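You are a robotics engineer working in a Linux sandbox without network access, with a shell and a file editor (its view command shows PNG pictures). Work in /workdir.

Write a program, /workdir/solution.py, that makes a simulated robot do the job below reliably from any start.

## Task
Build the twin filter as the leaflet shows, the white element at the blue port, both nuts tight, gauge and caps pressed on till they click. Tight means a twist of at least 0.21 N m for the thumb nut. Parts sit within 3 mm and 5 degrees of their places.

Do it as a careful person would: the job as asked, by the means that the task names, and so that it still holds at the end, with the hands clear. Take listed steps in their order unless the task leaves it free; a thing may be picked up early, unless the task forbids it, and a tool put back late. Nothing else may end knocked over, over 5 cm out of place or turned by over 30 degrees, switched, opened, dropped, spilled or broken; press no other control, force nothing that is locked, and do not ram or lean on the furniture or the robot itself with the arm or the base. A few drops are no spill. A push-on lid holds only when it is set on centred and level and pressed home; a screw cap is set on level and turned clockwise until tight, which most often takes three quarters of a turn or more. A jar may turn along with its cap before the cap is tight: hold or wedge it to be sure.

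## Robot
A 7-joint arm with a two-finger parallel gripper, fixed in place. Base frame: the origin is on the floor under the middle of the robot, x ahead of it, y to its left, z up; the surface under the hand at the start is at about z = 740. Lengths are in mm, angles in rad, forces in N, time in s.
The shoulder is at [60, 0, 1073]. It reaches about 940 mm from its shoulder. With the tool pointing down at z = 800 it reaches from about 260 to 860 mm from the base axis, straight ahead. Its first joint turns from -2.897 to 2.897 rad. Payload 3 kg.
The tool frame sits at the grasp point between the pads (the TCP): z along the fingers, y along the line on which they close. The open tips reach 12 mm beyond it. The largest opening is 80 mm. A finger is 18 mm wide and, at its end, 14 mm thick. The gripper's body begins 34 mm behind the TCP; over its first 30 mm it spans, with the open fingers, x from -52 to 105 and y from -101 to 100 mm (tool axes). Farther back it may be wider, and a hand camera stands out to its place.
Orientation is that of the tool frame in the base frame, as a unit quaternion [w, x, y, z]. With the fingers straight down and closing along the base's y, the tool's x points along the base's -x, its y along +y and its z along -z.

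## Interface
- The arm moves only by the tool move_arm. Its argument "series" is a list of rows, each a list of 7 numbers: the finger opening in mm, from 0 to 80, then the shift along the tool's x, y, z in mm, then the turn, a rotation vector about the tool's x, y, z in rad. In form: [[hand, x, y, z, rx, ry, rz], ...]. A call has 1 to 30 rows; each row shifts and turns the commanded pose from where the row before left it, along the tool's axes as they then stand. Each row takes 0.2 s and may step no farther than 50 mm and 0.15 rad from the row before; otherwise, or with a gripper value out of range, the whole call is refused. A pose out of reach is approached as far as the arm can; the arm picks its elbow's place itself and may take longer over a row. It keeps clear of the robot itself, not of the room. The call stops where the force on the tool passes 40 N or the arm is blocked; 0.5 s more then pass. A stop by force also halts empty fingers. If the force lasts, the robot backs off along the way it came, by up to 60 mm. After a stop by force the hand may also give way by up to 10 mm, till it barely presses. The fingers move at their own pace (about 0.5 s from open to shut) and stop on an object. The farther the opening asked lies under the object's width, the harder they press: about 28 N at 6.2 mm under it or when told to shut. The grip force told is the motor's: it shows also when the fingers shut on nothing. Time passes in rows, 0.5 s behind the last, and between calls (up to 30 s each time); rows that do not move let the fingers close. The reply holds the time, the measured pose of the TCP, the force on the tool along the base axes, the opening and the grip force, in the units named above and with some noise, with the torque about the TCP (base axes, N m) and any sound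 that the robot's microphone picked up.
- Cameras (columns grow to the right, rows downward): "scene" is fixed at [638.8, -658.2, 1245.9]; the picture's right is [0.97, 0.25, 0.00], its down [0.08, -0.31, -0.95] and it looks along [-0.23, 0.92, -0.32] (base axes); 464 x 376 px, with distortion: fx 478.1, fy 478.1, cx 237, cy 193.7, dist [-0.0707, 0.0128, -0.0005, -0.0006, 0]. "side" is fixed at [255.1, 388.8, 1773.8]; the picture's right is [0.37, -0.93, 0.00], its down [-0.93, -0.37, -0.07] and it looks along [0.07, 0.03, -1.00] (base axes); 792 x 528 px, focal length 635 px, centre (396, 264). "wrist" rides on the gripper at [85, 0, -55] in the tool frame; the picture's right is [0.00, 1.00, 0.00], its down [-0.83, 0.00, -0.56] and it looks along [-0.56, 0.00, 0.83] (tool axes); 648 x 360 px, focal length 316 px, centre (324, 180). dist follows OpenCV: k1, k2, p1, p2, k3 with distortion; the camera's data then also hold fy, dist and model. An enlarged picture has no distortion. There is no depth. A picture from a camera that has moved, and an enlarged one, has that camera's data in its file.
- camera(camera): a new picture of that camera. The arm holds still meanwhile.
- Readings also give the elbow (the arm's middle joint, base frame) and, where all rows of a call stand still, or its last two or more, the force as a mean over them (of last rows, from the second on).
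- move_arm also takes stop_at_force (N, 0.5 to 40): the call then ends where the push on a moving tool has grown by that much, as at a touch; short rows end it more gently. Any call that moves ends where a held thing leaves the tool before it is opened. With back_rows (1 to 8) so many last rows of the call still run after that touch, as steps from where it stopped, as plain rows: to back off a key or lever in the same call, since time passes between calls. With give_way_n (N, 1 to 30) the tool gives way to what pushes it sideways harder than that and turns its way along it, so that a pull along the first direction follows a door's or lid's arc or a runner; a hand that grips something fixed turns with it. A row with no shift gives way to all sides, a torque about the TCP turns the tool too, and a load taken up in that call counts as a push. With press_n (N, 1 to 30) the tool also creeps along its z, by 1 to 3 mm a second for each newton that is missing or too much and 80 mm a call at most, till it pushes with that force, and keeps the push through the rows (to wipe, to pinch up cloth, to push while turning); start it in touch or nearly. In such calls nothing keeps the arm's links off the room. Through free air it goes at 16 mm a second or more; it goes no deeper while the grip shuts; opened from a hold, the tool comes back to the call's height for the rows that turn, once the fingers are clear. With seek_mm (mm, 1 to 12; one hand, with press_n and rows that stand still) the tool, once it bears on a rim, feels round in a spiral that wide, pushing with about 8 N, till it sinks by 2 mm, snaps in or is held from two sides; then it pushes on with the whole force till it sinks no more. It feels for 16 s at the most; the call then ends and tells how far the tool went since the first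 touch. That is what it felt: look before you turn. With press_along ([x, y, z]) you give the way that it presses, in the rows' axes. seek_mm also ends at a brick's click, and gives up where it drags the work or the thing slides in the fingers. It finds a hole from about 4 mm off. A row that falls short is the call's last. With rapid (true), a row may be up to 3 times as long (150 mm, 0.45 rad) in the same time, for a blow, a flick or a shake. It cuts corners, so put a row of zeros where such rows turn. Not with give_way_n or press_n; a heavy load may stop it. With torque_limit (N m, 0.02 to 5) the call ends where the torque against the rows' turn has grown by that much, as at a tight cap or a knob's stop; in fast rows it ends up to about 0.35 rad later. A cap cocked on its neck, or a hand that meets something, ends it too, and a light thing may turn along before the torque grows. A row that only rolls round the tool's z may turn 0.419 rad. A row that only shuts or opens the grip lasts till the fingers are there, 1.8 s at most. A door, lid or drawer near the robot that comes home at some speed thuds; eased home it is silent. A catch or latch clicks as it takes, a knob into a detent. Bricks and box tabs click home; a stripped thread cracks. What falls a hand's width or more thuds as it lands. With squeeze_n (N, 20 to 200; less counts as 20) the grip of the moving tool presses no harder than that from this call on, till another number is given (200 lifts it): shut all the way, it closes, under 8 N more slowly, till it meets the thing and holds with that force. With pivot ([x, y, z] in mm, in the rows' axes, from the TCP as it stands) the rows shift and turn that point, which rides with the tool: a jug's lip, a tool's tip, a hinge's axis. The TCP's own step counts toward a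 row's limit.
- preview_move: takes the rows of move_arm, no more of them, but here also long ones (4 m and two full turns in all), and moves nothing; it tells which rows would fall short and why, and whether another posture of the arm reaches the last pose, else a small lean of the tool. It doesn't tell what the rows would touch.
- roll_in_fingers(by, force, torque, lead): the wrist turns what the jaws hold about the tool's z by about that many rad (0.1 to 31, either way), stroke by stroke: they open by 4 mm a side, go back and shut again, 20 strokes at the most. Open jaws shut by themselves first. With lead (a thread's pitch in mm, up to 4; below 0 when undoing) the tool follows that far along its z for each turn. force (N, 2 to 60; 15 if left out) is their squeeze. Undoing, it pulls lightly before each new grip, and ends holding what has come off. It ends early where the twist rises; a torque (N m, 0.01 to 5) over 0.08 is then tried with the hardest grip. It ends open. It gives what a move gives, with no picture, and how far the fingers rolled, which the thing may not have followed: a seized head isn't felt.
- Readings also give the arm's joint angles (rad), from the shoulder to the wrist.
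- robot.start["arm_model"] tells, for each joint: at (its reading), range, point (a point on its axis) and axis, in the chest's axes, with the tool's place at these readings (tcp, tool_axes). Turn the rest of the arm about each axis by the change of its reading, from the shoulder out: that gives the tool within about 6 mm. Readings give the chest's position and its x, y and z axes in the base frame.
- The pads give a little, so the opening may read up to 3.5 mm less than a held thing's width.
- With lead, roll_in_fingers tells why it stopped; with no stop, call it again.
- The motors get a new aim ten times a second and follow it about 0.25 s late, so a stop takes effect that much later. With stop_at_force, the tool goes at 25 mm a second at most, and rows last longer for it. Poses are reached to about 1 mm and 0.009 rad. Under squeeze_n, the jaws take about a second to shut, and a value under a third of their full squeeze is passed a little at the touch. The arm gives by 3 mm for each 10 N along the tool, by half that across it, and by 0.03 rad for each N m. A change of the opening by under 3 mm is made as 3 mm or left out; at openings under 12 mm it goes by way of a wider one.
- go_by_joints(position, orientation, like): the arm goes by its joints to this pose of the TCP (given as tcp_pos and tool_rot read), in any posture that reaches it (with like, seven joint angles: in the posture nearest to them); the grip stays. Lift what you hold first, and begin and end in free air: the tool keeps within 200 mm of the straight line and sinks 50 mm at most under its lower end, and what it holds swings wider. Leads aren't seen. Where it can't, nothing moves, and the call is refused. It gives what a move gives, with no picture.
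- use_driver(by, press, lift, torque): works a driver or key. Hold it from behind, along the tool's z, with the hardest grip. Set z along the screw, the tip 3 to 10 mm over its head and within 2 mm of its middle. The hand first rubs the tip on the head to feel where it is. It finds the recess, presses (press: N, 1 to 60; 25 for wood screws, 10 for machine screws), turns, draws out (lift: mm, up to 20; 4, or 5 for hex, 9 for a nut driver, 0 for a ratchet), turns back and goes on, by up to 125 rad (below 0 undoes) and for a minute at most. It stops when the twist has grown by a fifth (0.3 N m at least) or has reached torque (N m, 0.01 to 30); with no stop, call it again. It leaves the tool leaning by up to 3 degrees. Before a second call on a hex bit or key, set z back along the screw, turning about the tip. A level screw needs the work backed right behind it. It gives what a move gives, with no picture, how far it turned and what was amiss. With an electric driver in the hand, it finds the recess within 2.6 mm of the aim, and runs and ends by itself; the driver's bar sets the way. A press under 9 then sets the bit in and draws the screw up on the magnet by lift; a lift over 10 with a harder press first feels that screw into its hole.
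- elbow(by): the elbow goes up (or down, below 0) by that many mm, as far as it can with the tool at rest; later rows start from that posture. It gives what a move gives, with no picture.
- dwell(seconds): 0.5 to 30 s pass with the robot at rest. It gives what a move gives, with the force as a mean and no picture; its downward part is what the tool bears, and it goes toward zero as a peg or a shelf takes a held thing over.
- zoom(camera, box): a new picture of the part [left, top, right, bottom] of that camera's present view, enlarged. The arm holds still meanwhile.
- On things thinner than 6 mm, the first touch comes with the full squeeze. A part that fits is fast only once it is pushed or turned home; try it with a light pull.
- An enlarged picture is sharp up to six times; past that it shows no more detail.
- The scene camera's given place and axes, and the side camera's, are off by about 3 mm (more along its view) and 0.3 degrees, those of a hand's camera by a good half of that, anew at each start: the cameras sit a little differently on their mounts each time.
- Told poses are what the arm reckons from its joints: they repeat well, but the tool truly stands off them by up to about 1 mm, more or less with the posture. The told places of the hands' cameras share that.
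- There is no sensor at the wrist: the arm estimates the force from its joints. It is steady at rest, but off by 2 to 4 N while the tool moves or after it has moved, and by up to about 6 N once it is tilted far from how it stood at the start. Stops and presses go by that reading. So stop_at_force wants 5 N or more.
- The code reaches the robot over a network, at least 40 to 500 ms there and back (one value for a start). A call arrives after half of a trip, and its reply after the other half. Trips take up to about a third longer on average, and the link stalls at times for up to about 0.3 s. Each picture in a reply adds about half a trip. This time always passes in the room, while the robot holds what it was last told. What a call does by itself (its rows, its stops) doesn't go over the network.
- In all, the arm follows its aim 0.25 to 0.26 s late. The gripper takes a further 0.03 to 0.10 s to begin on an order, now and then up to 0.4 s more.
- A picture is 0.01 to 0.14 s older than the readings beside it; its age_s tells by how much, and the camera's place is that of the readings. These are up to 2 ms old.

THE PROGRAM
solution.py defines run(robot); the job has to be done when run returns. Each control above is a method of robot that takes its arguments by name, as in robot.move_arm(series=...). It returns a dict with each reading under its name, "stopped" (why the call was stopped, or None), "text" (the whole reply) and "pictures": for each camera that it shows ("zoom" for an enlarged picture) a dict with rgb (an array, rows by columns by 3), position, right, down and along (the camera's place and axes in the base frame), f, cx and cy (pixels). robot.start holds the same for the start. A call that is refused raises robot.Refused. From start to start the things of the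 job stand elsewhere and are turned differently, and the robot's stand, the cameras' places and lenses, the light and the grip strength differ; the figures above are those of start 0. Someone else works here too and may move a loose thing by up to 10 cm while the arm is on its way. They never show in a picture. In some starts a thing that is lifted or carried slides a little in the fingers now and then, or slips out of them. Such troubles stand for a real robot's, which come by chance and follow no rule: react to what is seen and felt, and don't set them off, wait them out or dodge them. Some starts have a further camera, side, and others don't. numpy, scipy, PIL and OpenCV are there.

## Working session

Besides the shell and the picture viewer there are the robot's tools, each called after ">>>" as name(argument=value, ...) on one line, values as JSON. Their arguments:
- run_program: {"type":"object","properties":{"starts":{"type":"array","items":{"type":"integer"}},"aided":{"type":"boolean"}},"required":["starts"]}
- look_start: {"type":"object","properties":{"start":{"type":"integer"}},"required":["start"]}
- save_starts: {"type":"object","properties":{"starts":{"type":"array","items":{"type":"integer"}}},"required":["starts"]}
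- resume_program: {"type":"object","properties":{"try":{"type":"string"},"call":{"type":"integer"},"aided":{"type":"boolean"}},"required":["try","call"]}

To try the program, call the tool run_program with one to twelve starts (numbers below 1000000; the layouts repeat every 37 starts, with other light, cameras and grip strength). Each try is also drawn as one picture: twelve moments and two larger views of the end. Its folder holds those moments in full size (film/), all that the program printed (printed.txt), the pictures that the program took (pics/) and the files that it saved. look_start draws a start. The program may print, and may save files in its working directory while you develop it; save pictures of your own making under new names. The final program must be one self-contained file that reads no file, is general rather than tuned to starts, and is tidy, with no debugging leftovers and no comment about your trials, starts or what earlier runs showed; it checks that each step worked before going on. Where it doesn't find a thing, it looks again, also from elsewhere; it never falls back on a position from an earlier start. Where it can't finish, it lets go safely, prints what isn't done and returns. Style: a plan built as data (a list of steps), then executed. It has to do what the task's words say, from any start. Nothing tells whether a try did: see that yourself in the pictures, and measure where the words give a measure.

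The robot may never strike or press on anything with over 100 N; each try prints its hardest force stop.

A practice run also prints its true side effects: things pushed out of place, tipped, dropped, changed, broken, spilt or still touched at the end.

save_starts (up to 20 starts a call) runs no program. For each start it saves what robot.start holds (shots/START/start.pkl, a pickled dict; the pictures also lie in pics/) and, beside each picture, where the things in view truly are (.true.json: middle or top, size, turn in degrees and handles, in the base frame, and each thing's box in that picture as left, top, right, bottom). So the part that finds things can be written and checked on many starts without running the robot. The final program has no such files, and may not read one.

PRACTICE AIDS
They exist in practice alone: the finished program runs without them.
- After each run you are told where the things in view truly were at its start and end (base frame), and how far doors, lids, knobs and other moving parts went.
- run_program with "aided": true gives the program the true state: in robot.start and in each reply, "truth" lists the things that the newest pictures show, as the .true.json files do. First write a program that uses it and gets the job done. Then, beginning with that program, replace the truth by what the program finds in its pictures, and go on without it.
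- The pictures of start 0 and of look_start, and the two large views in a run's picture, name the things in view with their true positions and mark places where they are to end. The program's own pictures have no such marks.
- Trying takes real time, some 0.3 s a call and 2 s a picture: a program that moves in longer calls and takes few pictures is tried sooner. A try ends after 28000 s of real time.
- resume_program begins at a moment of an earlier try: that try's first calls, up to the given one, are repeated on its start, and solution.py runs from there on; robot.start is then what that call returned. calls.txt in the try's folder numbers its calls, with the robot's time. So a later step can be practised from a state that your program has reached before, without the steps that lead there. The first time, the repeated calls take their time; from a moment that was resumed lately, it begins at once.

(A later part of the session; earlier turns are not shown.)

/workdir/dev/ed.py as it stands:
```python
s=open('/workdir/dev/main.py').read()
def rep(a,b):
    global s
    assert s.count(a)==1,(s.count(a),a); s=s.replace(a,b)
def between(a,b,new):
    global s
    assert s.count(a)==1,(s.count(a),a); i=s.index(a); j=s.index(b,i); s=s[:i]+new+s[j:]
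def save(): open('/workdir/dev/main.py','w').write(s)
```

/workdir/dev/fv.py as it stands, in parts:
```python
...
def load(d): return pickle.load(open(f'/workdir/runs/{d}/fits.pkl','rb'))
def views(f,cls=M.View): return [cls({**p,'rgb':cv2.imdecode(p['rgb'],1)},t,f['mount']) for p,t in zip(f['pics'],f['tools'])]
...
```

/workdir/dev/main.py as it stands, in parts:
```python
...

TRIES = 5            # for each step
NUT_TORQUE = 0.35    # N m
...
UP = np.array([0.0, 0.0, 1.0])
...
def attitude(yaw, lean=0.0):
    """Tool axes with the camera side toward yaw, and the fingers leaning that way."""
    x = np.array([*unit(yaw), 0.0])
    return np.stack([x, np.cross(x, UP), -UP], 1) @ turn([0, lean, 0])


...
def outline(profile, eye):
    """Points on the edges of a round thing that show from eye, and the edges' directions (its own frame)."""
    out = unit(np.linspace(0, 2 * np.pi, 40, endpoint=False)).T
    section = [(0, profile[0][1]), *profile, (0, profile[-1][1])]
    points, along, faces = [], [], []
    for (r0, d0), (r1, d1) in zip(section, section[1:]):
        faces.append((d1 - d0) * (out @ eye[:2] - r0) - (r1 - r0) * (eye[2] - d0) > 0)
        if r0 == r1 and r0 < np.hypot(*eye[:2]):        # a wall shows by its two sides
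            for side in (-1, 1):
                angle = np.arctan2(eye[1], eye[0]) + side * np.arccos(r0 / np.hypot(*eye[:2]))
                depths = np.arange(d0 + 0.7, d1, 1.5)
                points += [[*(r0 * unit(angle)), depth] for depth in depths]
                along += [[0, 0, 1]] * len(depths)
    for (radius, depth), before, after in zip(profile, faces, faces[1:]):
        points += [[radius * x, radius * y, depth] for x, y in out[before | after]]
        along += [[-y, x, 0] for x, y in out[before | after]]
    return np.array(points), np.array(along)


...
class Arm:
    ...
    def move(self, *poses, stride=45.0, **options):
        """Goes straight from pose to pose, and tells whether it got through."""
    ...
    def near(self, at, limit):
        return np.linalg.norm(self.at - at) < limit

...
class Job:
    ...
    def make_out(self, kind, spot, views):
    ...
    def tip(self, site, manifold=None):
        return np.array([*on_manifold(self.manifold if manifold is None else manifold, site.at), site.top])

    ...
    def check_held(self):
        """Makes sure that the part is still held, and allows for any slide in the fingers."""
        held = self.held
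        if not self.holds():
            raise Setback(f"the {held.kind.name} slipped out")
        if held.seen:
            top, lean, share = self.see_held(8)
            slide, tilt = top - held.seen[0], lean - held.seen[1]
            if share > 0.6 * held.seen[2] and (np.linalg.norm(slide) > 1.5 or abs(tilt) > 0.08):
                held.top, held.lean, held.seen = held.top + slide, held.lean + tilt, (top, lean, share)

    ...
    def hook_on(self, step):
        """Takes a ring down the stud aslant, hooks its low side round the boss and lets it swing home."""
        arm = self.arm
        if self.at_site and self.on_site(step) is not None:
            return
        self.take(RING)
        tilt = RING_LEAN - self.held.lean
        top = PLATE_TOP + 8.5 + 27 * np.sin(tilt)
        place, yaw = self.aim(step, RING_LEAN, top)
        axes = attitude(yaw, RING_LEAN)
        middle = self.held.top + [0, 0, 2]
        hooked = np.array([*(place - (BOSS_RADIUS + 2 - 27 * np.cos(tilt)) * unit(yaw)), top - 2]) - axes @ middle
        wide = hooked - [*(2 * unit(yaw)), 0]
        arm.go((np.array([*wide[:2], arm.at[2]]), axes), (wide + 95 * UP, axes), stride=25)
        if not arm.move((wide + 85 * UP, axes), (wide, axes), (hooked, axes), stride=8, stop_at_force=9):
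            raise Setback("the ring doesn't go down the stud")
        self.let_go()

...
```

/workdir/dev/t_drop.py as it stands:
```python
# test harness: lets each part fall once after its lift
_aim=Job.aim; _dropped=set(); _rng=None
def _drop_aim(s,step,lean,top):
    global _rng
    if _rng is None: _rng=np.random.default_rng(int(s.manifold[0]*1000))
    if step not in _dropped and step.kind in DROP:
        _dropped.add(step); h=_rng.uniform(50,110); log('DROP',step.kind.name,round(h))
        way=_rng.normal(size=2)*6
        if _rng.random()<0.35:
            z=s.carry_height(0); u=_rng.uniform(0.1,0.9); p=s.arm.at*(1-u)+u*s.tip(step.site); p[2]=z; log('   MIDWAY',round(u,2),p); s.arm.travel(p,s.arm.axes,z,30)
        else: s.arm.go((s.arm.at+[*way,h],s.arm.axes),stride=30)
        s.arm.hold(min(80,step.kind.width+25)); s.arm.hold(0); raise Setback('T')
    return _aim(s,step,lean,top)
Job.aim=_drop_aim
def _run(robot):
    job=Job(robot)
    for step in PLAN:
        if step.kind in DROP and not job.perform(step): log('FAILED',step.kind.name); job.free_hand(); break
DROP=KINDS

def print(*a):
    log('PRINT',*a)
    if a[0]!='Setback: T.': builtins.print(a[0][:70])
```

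View /tmp/a.png

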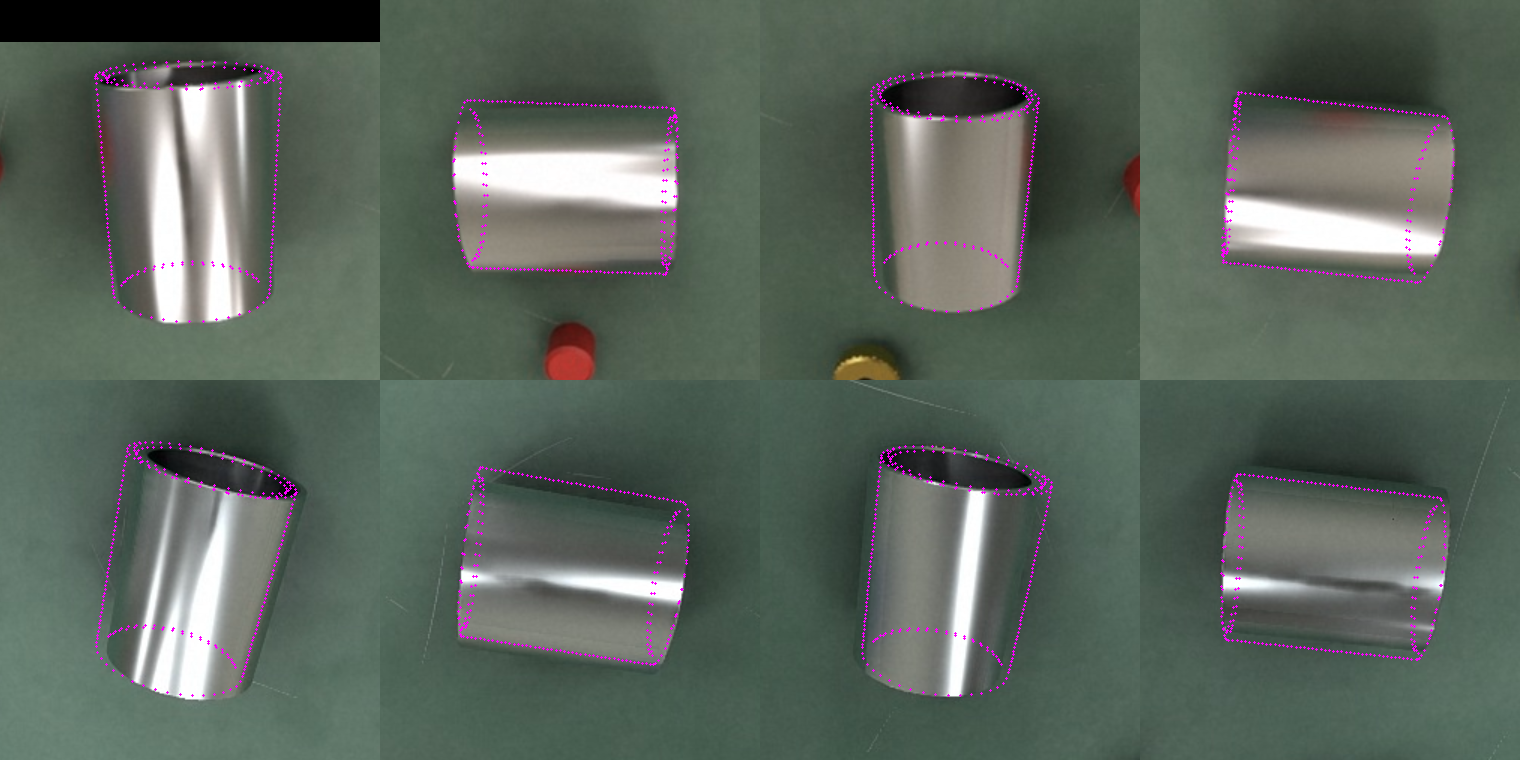

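```bash
cd /workdir/dev; python3 - <<'E'
from ed import *
rep("""        faces.append((d1 - d0) * (out @ eye[:2] - r0) - (r1 - r0) * (eye[2] - d0) > 0)
""","""        behind = (r1 - r0) * (eye[2] - d0)
        faces.append(((d1 - d0) * (out @ eye[:2] - r0) > behind) & (behind <= 0))
""")
rep("""        if not arm.move((wide + 85 * UP, axes), (wide, axes), (hooked, axes), stride=8, stop_at_force=9):
""","""        arm.move((wide + 85 * UP, axes), (wide, axes), (hooked, axes), stride=8, stop_at_force=9)
        if not arm.near(hooked, 5):
""")
rep("np.linalg.norm(slide) > 1.5","np.linalg.norm(slide) > 2")
rep("TRIES = 5 ","TRIES = 7 ")
save()
E
cat > t2.py <<'E'
from fv import *
import types,time
K={k.name:k for k in M.KINDS}
_fit=M.fit; L=[]
def fit(v,p,top,sp,axes=M.attitude(0),lean=0.):
    o=_fit(v,p,top,sp,axes,lean); L.append((round(-lean,1),o[2])); return o
M.fit=fit; cv2.setNumThreads(1)
for d in sys.argv[2:]:
    for i,f in enumerate(load(d)):
        if f['who']=='examine' and sys.argv[1] in f['kind'] and f['pics']:
            t=min(f['truth'],key=lambda t:np.linalg.norm(t['centre'][:2]-f['spot'][:2])) if f['truth'] else dict(centre=np.zeros(3),tilt=-1)
            there=np.linalg.norm(t['centre'][:2]-f['spot'][:2])<60
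            if there and t['tilt']==0: continue
            job=types.SimpleNamespace(loose=[],manifold=f['manifold'],FAINT=0.0); job.tip=lambda s:M.Job.tip(job,s); L.clear(); t0=time.time()
            p=M.Job.make_out(job,K[f['kind']],np.array([*f['spot'][:2],760]),views(f))
            b={}
            for a,v in L: b[a]=round(max(b.get(a,0),float(v)),2)
            print(d[-7:],i,f['kind'],b,((p.middle-t['centre']).round(1),round(np.degrees(p.tilt)),t['tilt']) if there else 'ABSENT',flush=True)
E
python3 t2.py tube 017_start7 021_start{8,11,14} 020_start12 > /tmp/a.txt & python3 t2.py tube 018_start11; wait; cat /tmp/a.txt
```

```text
start11 48 tube {0.0: 0.07, 1.6: 0.3} ABSENT
start11 49 tube {0.0: 0.05, 1.6: 0.12} ABSENT
start11 50 tube {0.0: 0.07, 1.6: 0.13} ABSENT
start11 51 tube {0.0: 0.1, 1.6: 0.11} ABSENT
start11 52 tube {0.0: 0.03, 1.6: 0.13} ABSENT
start11 53 tube {0.0: 0.08, 1.6: 0.12} ABSENT
start11 62 tube {0.0: 0.08, 1.6: 0.18} ABSENT
start11 63 tube {0.0: 0.1, 1.6: 0.13} ABSENT
start11 64 tube {0.0: 0.08, 1.6: 0.11} ABSENT
start11 65 tube {0.0: 0.16, 1.6: 0.35} ABSENT
start11 67 tube {0.0: 0.13, 1.6: 0.16} ABSENT
start11 68 tube {0.0: 0.19, 1.6: 0.33} ABSENT
start11 70 tube {0.0: 0.13, 1.6: 0.18} ABSENT
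start11 71 tube {0.0: 0.09, 1.6: 0.18} ABSENT
start11 72 tube {0.0: 0.11, 1.6: 0.11} ABSENT
start11 73 tube {0.0: 0.09, 1.6: 0.13} ABSENT
_start7 4 tube {0.0: 0.1, 1.6: 0.37} (array([-0.7,  0.3, -0.2]), 90, 90)
_start8 85 tube {0.0: 0.04, 1.6: 0.45} (array([-0.1,  0.2,  0. ]), 90, 90)
start11 79 tube {0.0: 0.12, 1.6: 0.56} (array([-0.6, -0.1,  0. ]), 90, 90)
start11 81 tube {0.0: 0.07, 1.6: 0.35} (array([-2.6,  2.5, -0.4]), 90, 90)
start14 92 tube {0.0: 0.13, 1.6: 0.44} (array([-0. , -0.1,  0. ]), 90, 90)
start14 94 tube {0.0: 0.06, 1.6: 0.39} (array([ 0.1, -0.2,  0.2]), 90, 90)
start14 95 tube {0.0: 0.54, 1.6: 0.13} (array([0.4, 0.8, 0. ]), 0, 180)
start12 84 tube {0.0: 0.09, 1.6: 0.4} (array([-0.7,  1.9,  1.4]), 90, 90)
start12 86 tube {0.0: 0.47, 1.6: 0.11} (array([-0.7,  1.7,  0. ]), 0, 180)
```

```bash
cd /workdir/dev; wc -l main.py hooks.py t_drop.py ed.py; sed -n 1,420p main.py
```

```text
 1267 main.py
   70 hooks.py
   23 t_drop.py
    8 ed.py
 1368 total
"""Builds the twin filter, by the hand camera and the arm's sense of force.

Lengths are in mm, angles in rad and forces in N; places are in the base frame.
"""
from contextlib import suppress
from dataclasses import dataclass
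from functools import lru_cache

import cv2
import numpy as np
from scipy.optimize import least_squares
from scipy.spatial.transform import Rotation

# ------------------------------------------------------------------ the kit and the plan

BENCH, RACK_TOP = 740.0, 753.0
INF = np.inf


@dataclass(frozen=True)
class Kind:
    """A kind of part. All are round and wait upright."""
    name: str
    radius: float
    height: float
    grip: float      # how far under its top face the TCP takes it
    profile: tuple   # its edges in section, from the top round to the bottom: (radius, depth)
    rims: tuple      # the radii of the edges that show from afar
    face: tuple      # the radii between which its colour is read
    colour: tuple    # the bounds of that colour, as Overview.tones gives it
    count: int = 1
    rests: tuple = (np.pi / 2,)      # its tilts when it has fallen on its side

    @property
    def circles(self):
        """The edges of its top face."""
        return tuple(edge for edge in self.profile if edge[1] < 2.5)

    @property
    def width(self):
        """What the fingers close on: a ring is taken by its cord."""
        return self.height if self is RING else 2 * self.radius

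    @property
    def reversible(self):
        return self.profile == both_ends(self.height, *self.circles)

    def drop(self, tilt):
        """How far its lowest point lies under the middle of its top face."""
        return max(depth * np.cos(tilt) + radius * abs(np.sin(tilt))
                   for radius, depth in (*self.profile, (0, self.height)))


def both_ends(height, *edges):
    return edges + tuple((radius, height - depth) for radius, depth in edges[::-1])


WHITE = ((0.35, -0.3, -0.25), (INF, -0.06, 0.25))
STEEL = ((-0.5, -0.3, -0.25), (INF, -0.07, 0.25))
BLACK = ((-INF, -0.3, -0.25), (0.15, -0.07, 0.25))
SHADE = ((-INF, -0.17, -0.25), (-0.1, INF, 0.25))
BRASS = ((-0.3, -0.2, 0.0), (INF, INF, INF))
BLUE = ((-INF, -INF, -INF), (INF, INF, -0.35))
RED = ((-INF, -INF, 0.35), (INF, -0.2, INF))

ELEMENT = (21, 55, 1, both_ends(55, (10.6, 1), (11.8, 0), (21, 0.5)), (21, 11), (13, 19))
CAP = (10.5, 22, 0, ((8.5, 0), (10.5, 2), (10.5, 22), (8.2, 22), (7, 21.3)), (10.3,), (0, 8))

RING = Kind("seal ring", 29, 4, -4.5, ((27, 2),), (25, 29), (26, 28), RED, 2, ())
CORE = Kind("support core", 10, 55, 1, both_ends(55, (4.6, 1.4), (5.8, 0), (8.8, 0), (10, 1.4)),
            (10, 5), (6.5, 9), STEEL, 2)
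WHITE_ELEMENT = Kind("white element", *ELEMENT, WHITE)
BLACK_ELEMENT = Kind("black element", *ELEMENT, BLACK)
TUBE = Kind("tube", 28, 70, 6, both_ends(70, (25, 1.3), (25.8, 0), (28, 0.7)), (28, 25.5), (0, 22), SHADE, 2)
LID = Kind("lid", 28, 16, -4.5,
           ((4.4, 0.3), (27.1, 0), (28, 1), (28, 8), (24.4, 8), (24.4, 14.7), (23.1, 16), (5.9, 16), (4.3, 14.7)),
           (28, 4.75), (8, 25), STEEL, 2)
NUT = Kind("thumb nut", 15, 17, 2, ((4.2, 0), (14, 0), (15, 1), (15, 11), (9, 11), (9, 17), (4.2, 17)),
           (15, 4), (7, 13), BRASS, 2)
GAUGE = Kind("gauge", 19, 33, 0, ((17, 0), (19, 1.6), (19, 13), (12, 17), (12, 33), (5, 33)),
             (19, 16.5), (0, 13), WHITE, 1, (np.pi / 2, 1.23))
BLUE_CAP = Kind("blue cap", *CAP, BLUE)
RED_CAP = Kind("red cap", *CAP, RED)
KINDS = (RING, CORE, WHITE_ELEMENT, BLACK_ELEMENT, TUBE, LID, NUT, GAUGE, BLUE_CAP, RED_CAP)


@dataclass(frozen=True)
class Site:
    """A stud or a nipple on the manifold."""
    name: str
    at: tuple        # along and across the manifold, from its middle
    top: float       # the height of its tip
    radius: float
    tip: tuple       # the edges of its tip, as Kind.circles
    foot: tuple      # the edges to aim by, and their height


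PLATE, PLATE_TOP = (145, 50), 766
BOSS_RADIUS, BOSS_TOP = 24.3, 777
STUD = (863, 4, ((3, 0), (4, 1)), (((22.5, 0), (24.3, 1.8)), BOSS_TOP))
PORT = (785, 7, ((5.3, 0), (6.8, 1.5)), (((5.3, 0), (6.8, 1.5), (12, 15)), 785))
BLUE_PORT = Site("blue port", (-118, 12), *PORT)
BLUE_STUD = Site("stud at the blue port", (-55, 12), *STUD)
GAUGE_PORT = Site("gauge port", (0, -30), 785, 5, ((3.3, 0), (4.8, 1.5)), (((3.3, 0), (4.8, 1.5)), 785))
RED_STUD = Site("stud at the red port", (55, 12), *STUD)
RED_PORT = Site("red port", (118, 12), *PORT)
SITES = (BLUE_PORT, BLUE_STUD, GAUGE_PORT, RED_STUD, RED_PORT)


@dataclass(frozen=True)
class Step:
    action: str      # the method of Job that fits the part
    kind: Kind
    site: Site
    top: float       # the height of the part's top face once it is home


PLAN = [
    Step("hook_on", RING, BLUE_STUD, 770),
    Step("hook_on", RING, RED_STUD, 770),
    Step("slide_on", CORE, BLUE_STUD, 832),
    Step("slide_on", CORE, RED_STUD, 832),
    Step("slide_on", WHITE_ELEMENT, BLUE_STUD, 832),
    Step("slide_on", BLACK_ELEMENT, RED_STUD, 832),
    Step("slide_on", TUBE, BLUE_STUD, 840),
    Step("slide_on", TUBE, RED_STUD, 840),
    Step("slide_on", LID, BLUE_STUD, 849),
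    Step("slide_on", LID, RED_STUD, 849),
    Step("screw_on", NUT, BLUE_STUD, 866),
    Step("screw_on", NUT, RED_STUD, 866),
    Step("press_on", GAUGE, GAUGE_PORT, 804),
    Step("press_on", BLUE_CAP, BLUE_PORT, 793),
    Step("press_on", RED_CAP, RED_PORT, 793),
]

TRIES = 7            # for each step
NUT_TORQUE = 0.35    # N m
NUT_PITCH = 1.25
CLICKS = ("snap", "click")
RING_LEAN = 0.6      # lets the stud pass the hand while a ring goes down it
CLEAR = 880.0        # over everything on the manifold
LOOK = 895.0         # the TCP's height for a close look
CRUISE = 955.0       # the empty hand's height on the way
CARRY_STRIDE = 30    # per row, with a part in the fingers


class Setback(Exception):
    """Something didn't go as meant."""


# ------------------------------------------------------------------ geometry

UP = np.array([0.0, 0.0, 1.0])


def turn(vector):
    return Rotation.from_rotvec(vector).as_matrix()


def unit(angle):
    return np.array([np.cos(angle), np.sin(angle)])


def attitude(yaw, lean=0.0):
    """Tool axes with the camera side toward yaw, and the fingers leaning that way."""
    x = np.array([*unit(yaw), 0.0])
    return np.stack([x, np.cross(x, UP), -UP], 1) @ turn([0, lean, 0])


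def all_round(lean):
    return [attitude(yaw, lean) for yaw in np.arange(0, 2 * np.pi, 0.07)]


def yaw_and_lean(axes):
    yaw = np.arctan2(axes[0, 1], -axes[1, 1])
    return yaw, np.arctan2(axes[:2, 2] @ unit(yaw), -axes[2, 2])


def on_manifold(pose, at):
    """The place of a point of a manifold that stands at pose (x, y, yaw)."""
    return pose[:2] + at[0] * unit(pose[2]) + at[1] * unit(pose[2] + np.pi / 2)


def off_plate(pose, places):
    """How far places lie outside the manifold's plate."""
    ways = (places[..., :2] - pose[:2]) @ np.array([unit(pose[2]), unit(pose[2] + np.pi / 2)]).T
    return (np.abs(ways) - PLATE).max(-1)


def shell(x0, x1, y0, y1, z0, z1):
    """Points on the sides and the front of a box in the tool frame."""
    sides = [np.linspace(a, b, int((b - a) / 7) + 2) for a, b in ((x0, x1), (y0, y1), (z0, z1))]
    points = np.stack(np.meshgrid(*sides, indexing="ij"), -1)
    outer = np.ones(points.shape[:3], bool)
    outer[1:-1, 1:-1, :-1] = False
    return points[outer]


CAMERA = np.array([85.0, 0.0, -55.0])
BODY = np.vstack([shell(*box) for box in (
    (-18, 18, -102, 102, -45, -35), (-21, 21, -102, 102, -70, -62), (-25, 25, -102, 102, -95, -88),
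    (-52, -29, -16, 16, -84, -46), (88, 102, -13, 13, -56, -49), (76, 111, -13, 13, -84, -58),
    (30, 80, -6, 6, -84, -72), (-44, 44, -30, 30, -114, -108))])
NECK = np.array([[*(54 * unit(angle)), z] for angle in np.arange(0, 6.2, 0.39) for z in range(-130, -300, -20)])
KNUCKLE = np.array([turn([0, 0, yaw]) @ turn([0, tilt, 0]) @ [0, 0, -70]
                    for yaw in np.arange(0, 6.2, 0.52) for tilt in (0.2, 0.6, 1.0, 1.4)])
FINGER = np.vstack([shell(*box) for box in (
    (-9.5, 9.5, 0, 14.5, -7, 12), (-11, 11, 8, 21, -20, -8), (-11, 11, 12, 27, -34, -18))])


def hand_points(opening):
    finger = FINGER + [0, opening / 2, 0]
    return np.vstack([NECK, BODY, finger, finger * [1, -1, 1]])


# ------------------------------------------------------------------ seeing

class View:
    """A picture of the hand camera, and where it was taken from."""

    def __init__(self, picture, tool_axes, mount):
        self.picture, self.tool_axes, self.fields = picture, tool_axes, {}
        self.logs = np.log(picture["rgb"].astype(np.float32) + 10)
        self.correct(mount)

    def correct(self, mount):
        """Allows for the camera's shift and turn on its mount (tool axes)."""
        told, tool = self.picture, self.tool_axes
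        axes = np.array([told["right"], told["down"], told["along"]]) @ tool @ turn(-mount[3:]) @ tool.T
        lens = np.array([[told["f"], 0, told["cx"] - 0.5], [0, told["f"], told["cy"] - 0.5], [0, 0, 1]])
        self.eye = told["position"] + tool @ mount[:3]
        self.matrix = lens @ axes

    def project(self, points):
        rays = (points - self.eye) @ self.matrix.T
        return rays[..., :2] / rays[..., 2:]

    def ground(self, pixels, z):
        """The points at height z that these pixels show."""
        rays = np.insert(pixels, 2, 1, -1) @ np.linalg.inv(self.matrix).T
        return self.eye + rays * (z - self.eye[2]) / rays[..., 2:]

    def field(self, point, blur, cord):
        """How strongly edges, or a ring's red cord, run across each direction, at a scale of blur mm."""
        if (blur, cord) not in self.fields:
            scale = self.picture["f"] / np.linalg.norm(point - self.eye)
            self.fields[blur, cord] = self.cord(2.3 * scale) if cord else self.edges(max(1.0, blur * scale))
        return self.fields[blur, cord]

    def edges(self, sigma):
        xx, yy, xy = gradient_products(cv2.GaussianBlur(self.logs, (0, 0), sigma))
        peak = cv2.dilate(xx + yy, np.ones((2 * int(1.5 * sigma) + 1,) * 2))
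        return cv2.merge([xx - yy, 2 * xy]) / (peak + (0.04 / sigma) ** 2)[..., None]

    def cord(self, sigma):
        red = cv2.GaussianBlur(np.clip((self.logs[..., 0] - self.logs[..., 1] - 0.3) * 5, 0, 1), (0, 0), sigma)
        xx, yy, xy = (cv2.Sobel(red, -1, *order) / 4 for order in ((2, 0), (0, 2), (1, 1)))
        return cv2.merge([yy - xx, -2 * xy]) * sigma ** 2 / 0.45


def gradient_products(image):
    gx, gy = cv2.Scharr(image, -1, 1, 0) / 32, cv2.Scharr(image, -1, 0, 1) / 32
    return (gx * gx).sum(-1), (gy * gy).sum(-1), (gx * gy).sum(-1)


def outline(profile, eye):
    """Points on the edges of a round thing that show from eye, and the edges' directions (its own frame)."""
    out = unit(np.linspace(0, 2 * np.pi, 40, endpoint=False)).T
    section = [(0, profile[0][1]), *profile, (0, profile[-1][1])]
    points, along, faces = [], [], []
    for (r0, d0), (r1, d1) in zip(section, section[1:]):
        behind = (r1 - r0) * (eye[2] - d0)
        faces.append(((d1 - d0) * (out @ eye[:2] - r0) > behind) & (behind <= 0))
        if r0 == r1 and r0 < np.hypot(*eye[:2]):        # a wall shows by its two sides
            for side in (-1, 1):
                angle = np.arctan2(eye[1], eye[0]) + side * np.arccos(r0 / np.hypot(*eye[:2]))
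                depths = np.arange(d0 + 0.7, d1, 1.5)
                points += [[*(r0 * unit(angle)), depth] for depth in depths]
                along += [[0, 0, 1]] * len(depths)
    for (radius, depth), before, after in zip(profile, faces, faces[1:]):
        points += [[radius * x, radius * y, depth] for x, y in out[before | after]]
        along += [[-y, x, 0] for x, y in out[before | after]]
    return np.array(points), np.array(along)


def agreement(views, profile, axes, tops, blur):
    """The share of a round thing's outline that the views show, for each of these places of its top."""
    middle, shares = tops.mean(0), 0
    for view in views:
        points, along = (part @ axes.T for part in outline(profile, (view.eye - middle) @ axes))
        way = view.project(middle + points + 0.1 * along) - view.project(middle + points)
        across = np.float32(-unit(2 * np.arctan2(way[:, 1], way[:, 0])).T)
        rays = np.float32((tops - view.eye) @ view.matrix.T)[:, None] + np.float32(points @ view.matrix.T)
        field = view.field(middle, blur, profile == RING.profile)
        seen = cv2.remap(field, rays[..., :2] / rays[..., 2:], None, cv2.INTER_LINEAR)
        shares = shares + seen.reshape(len(tops), -1) @ across.ravel() / len(points)
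    return shares / len(views)


def ticks(span, step):
    return np.arange(-np.ceil(span / step), np.ceil(span / step) + 1) * step


def lattice(spans, step):
    return np.stack(np.meshgrid(*(ticks(span, step) for span in spans)), -1).reshape(-1, len(spans))


def fit(views, profile, top, spans, axes=attitude(0), lean=0.0):
    """Fits a round thing to the views, and gives the middle of its top, its lean and the share seen.

    It searches by spans along the three axes and, in mm at its far edge, in lean about the second.
    """
    size, spans, best = np.hypot(*np.max(profile, 0)), np.array(spans, float), 0
    for step in (1.6, 0.5, 0.2) if profile == RING.profile else (0.8, 0.2):
        tops, leans = top + lattice(spans[:3], step) @ axes.T, lean + ticks(spans[3], step) / size
        shares = np.array([agreement(views, profile, axes @ turn([0, one, 0]), tops, 0.65 * step) for one in leans])
        i, j = np.unravel_index(shares.argmax(), shares.shape)
        top, lean, best, spans = tops[j], leans[i], max(best, shares.max()), np.minimum(spans, 1.25 * step)
    return top, lean, best


class Overview(View):
    """A whole picture from high up, with its colours taken against the bench's green."""
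    FINGERS = np.array([[278, 252], [378, 252], [386, 300], [440, 360], [216, 360], [270, 300]])

    def __init__(self, picture, tool_axes, mount, green=None):
        super().__init__(picture, tool_axes, mount)
        r, g, b = cv2.split(self.logs)
        tones = cv2.merge([(r + g + b) / 3, g - (r + b) / 2, r - b])      # lightness, greenness and warmth
        soft = cv2.blur(tones, (3, 3))
        hue, spread = ((0.2, 0), (0.11, 0.3)) if green is None else (green, (0.05, 0.1))
        greens = (np.abs(soft[..., 1:] - hue) < spread).all(-1)
        bench = np.median(soft[greens], 0) if greens.sum() > 2000 else np.float32([4.7, *hue])
        self.green = bench[1:] if greens.mean() > 0.25 else green
        self.tones = tones - bench
        light, greenness, warmth = cv2.split(soft - bench)
        self.valid = np.pad(np.ones(np.subtract(light.shape, 4), np.float32), 2)
        cv2.fillPoly(self.valid, [self.FINGERS], 0)
        self.bare = self.valid * ((greenness > -0.085) & (np.abs(warmth) < 0.2) & (light < 0.5))


class Chart:
    """The bench from above, put together from overviews."""
    CELL = 1.5

    def __init__(self, views):
        self.views = views
        eyes = np.array([view.eye[:2] for view in views])
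        self.corner = eyes.min(0) - 440
        self.size = tuple(((eyes.max(0) + 440 - self.corner) / self.CELL).astype(int))
        y, x = np.mgrid[-36:37, -36:37].astype(np.float32) * self.CELL
        self.radius, self.angle = np.hypot(x, y), np.arctan2(y, x)
        self.free = self.covered = self.heights = None

    def place(self, row, column):
        return self.corner + self.CELL * np.stack([column, row], -1)

    def read(self, image, places):
        column, row = np.clip((places[..., :2] - self.corner) / self.CELL, 0, np.subtract(self.size, 1)).T
        return image[row.astype(int), column.astype(int)]

    def flatten(self, view, image, z):
        cells = np.c_[self.CELL * np.eye(3)[:, :2], [*self.corner, z] - view.eye]
        return cv2.warpPerspective(image, view.matrix @ cells, self.size,
                                   flags=cv2.INTER_LINEAR | cv2.WARP_INVERSE_MAP)

    @lru_cache(maxsize=1)
    def layer(self, z):
        """The mean over the views, at height z, of edge directions, bare bench and tones."""
        total, weight = 0, 1e-3
        for view in self.views:
            tones = self.flatten(view, view.tones, z)
            valid = cv2.erode(self.flatten(view, view.valid, z), None)[..., None]
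            xx, yy, xy = gradient_products(tones)
            strength = xx + yy + 0.04 ** 2
            total = total + valid * cv2.merge([(xx - yy) / strength, 2 * xy / strength,
                                               self.flatten(view, view.bare, z), *cv2.split(tones)])
            weight = weight + valid
        total = total / weight
        return total[..., :2], total[..., 2], total[..., 3:]

    def band(self, image, inner, outer):
        kernel = np.float32((self.radius >= inner) & (self.radius <= outer))
        return cv2.filter2D(image, -1, kernel / kernel.sum())

    def peaks(self, score, least, apart):
        """The highest scores that lie so far apart, with their places."""
        found = []
        while score.max() > least and len(found) < 8:
            row, column = np.unravel_index(score.argmax(), score.shape)
            found.append((score.max(), self.place(row, column)))
            cv2.circle(score, (int(column), int(row)), int(apart / self.CELL), 0, -1)
        return found

    def sightings(self, kind, floor):
        """The likeliest places of upright parts of a kind, as (score, kind, top)."""
        z = floor + kind.height
        edges, bare, tones = self.layer(z)
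        score = 0
        for radius in kind.rims:
            ring = np.exp(-(self.radius - radius) ** 2 / 2)
            ring /= ring.sum() * len(kind.rims)
            score += cv2.filter2D(edges[..., 0], -1, ring * np.cos(2 * self.angle))
            score += cv2.filter2D(edges[..., 1], -1, ring * np.sin(2 * self.angle))
        colour = self.band(tones, *kind.face)
        score *= ((colour > kind.colour[0]) & (colour < kind.colour[1])).all(-1)
        if kind is not RING:
            score *= self.band(bare, kind.radius + 5, kind.radius + 20) > 0.25
        return [(value, kind, np.array([*place, z])) for value, place in self.peaks(score, 0.42, 18)]

    def rails(self, ring):
        """The direction of the rack under a ring."""
        edges = self.layer(RACK_TOP - 5)[0]
        best = (0, None)
        strip = np.mgrid[-25:106:3, -46:47].reshape(2, -1).T      # the rack runs on to one side of the ring
        for angle in np.radians(np.arange(0, 360, 6)):
            field = self.read(edges, on_manifold(np.array([*ring[:2], angle]), strip.T[..., None])).mean(0)
            best = max(best, (-field @ unit(2 * angle), np.arctan2(-field[1], -field[0]) / 2))
        return best[1]
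```

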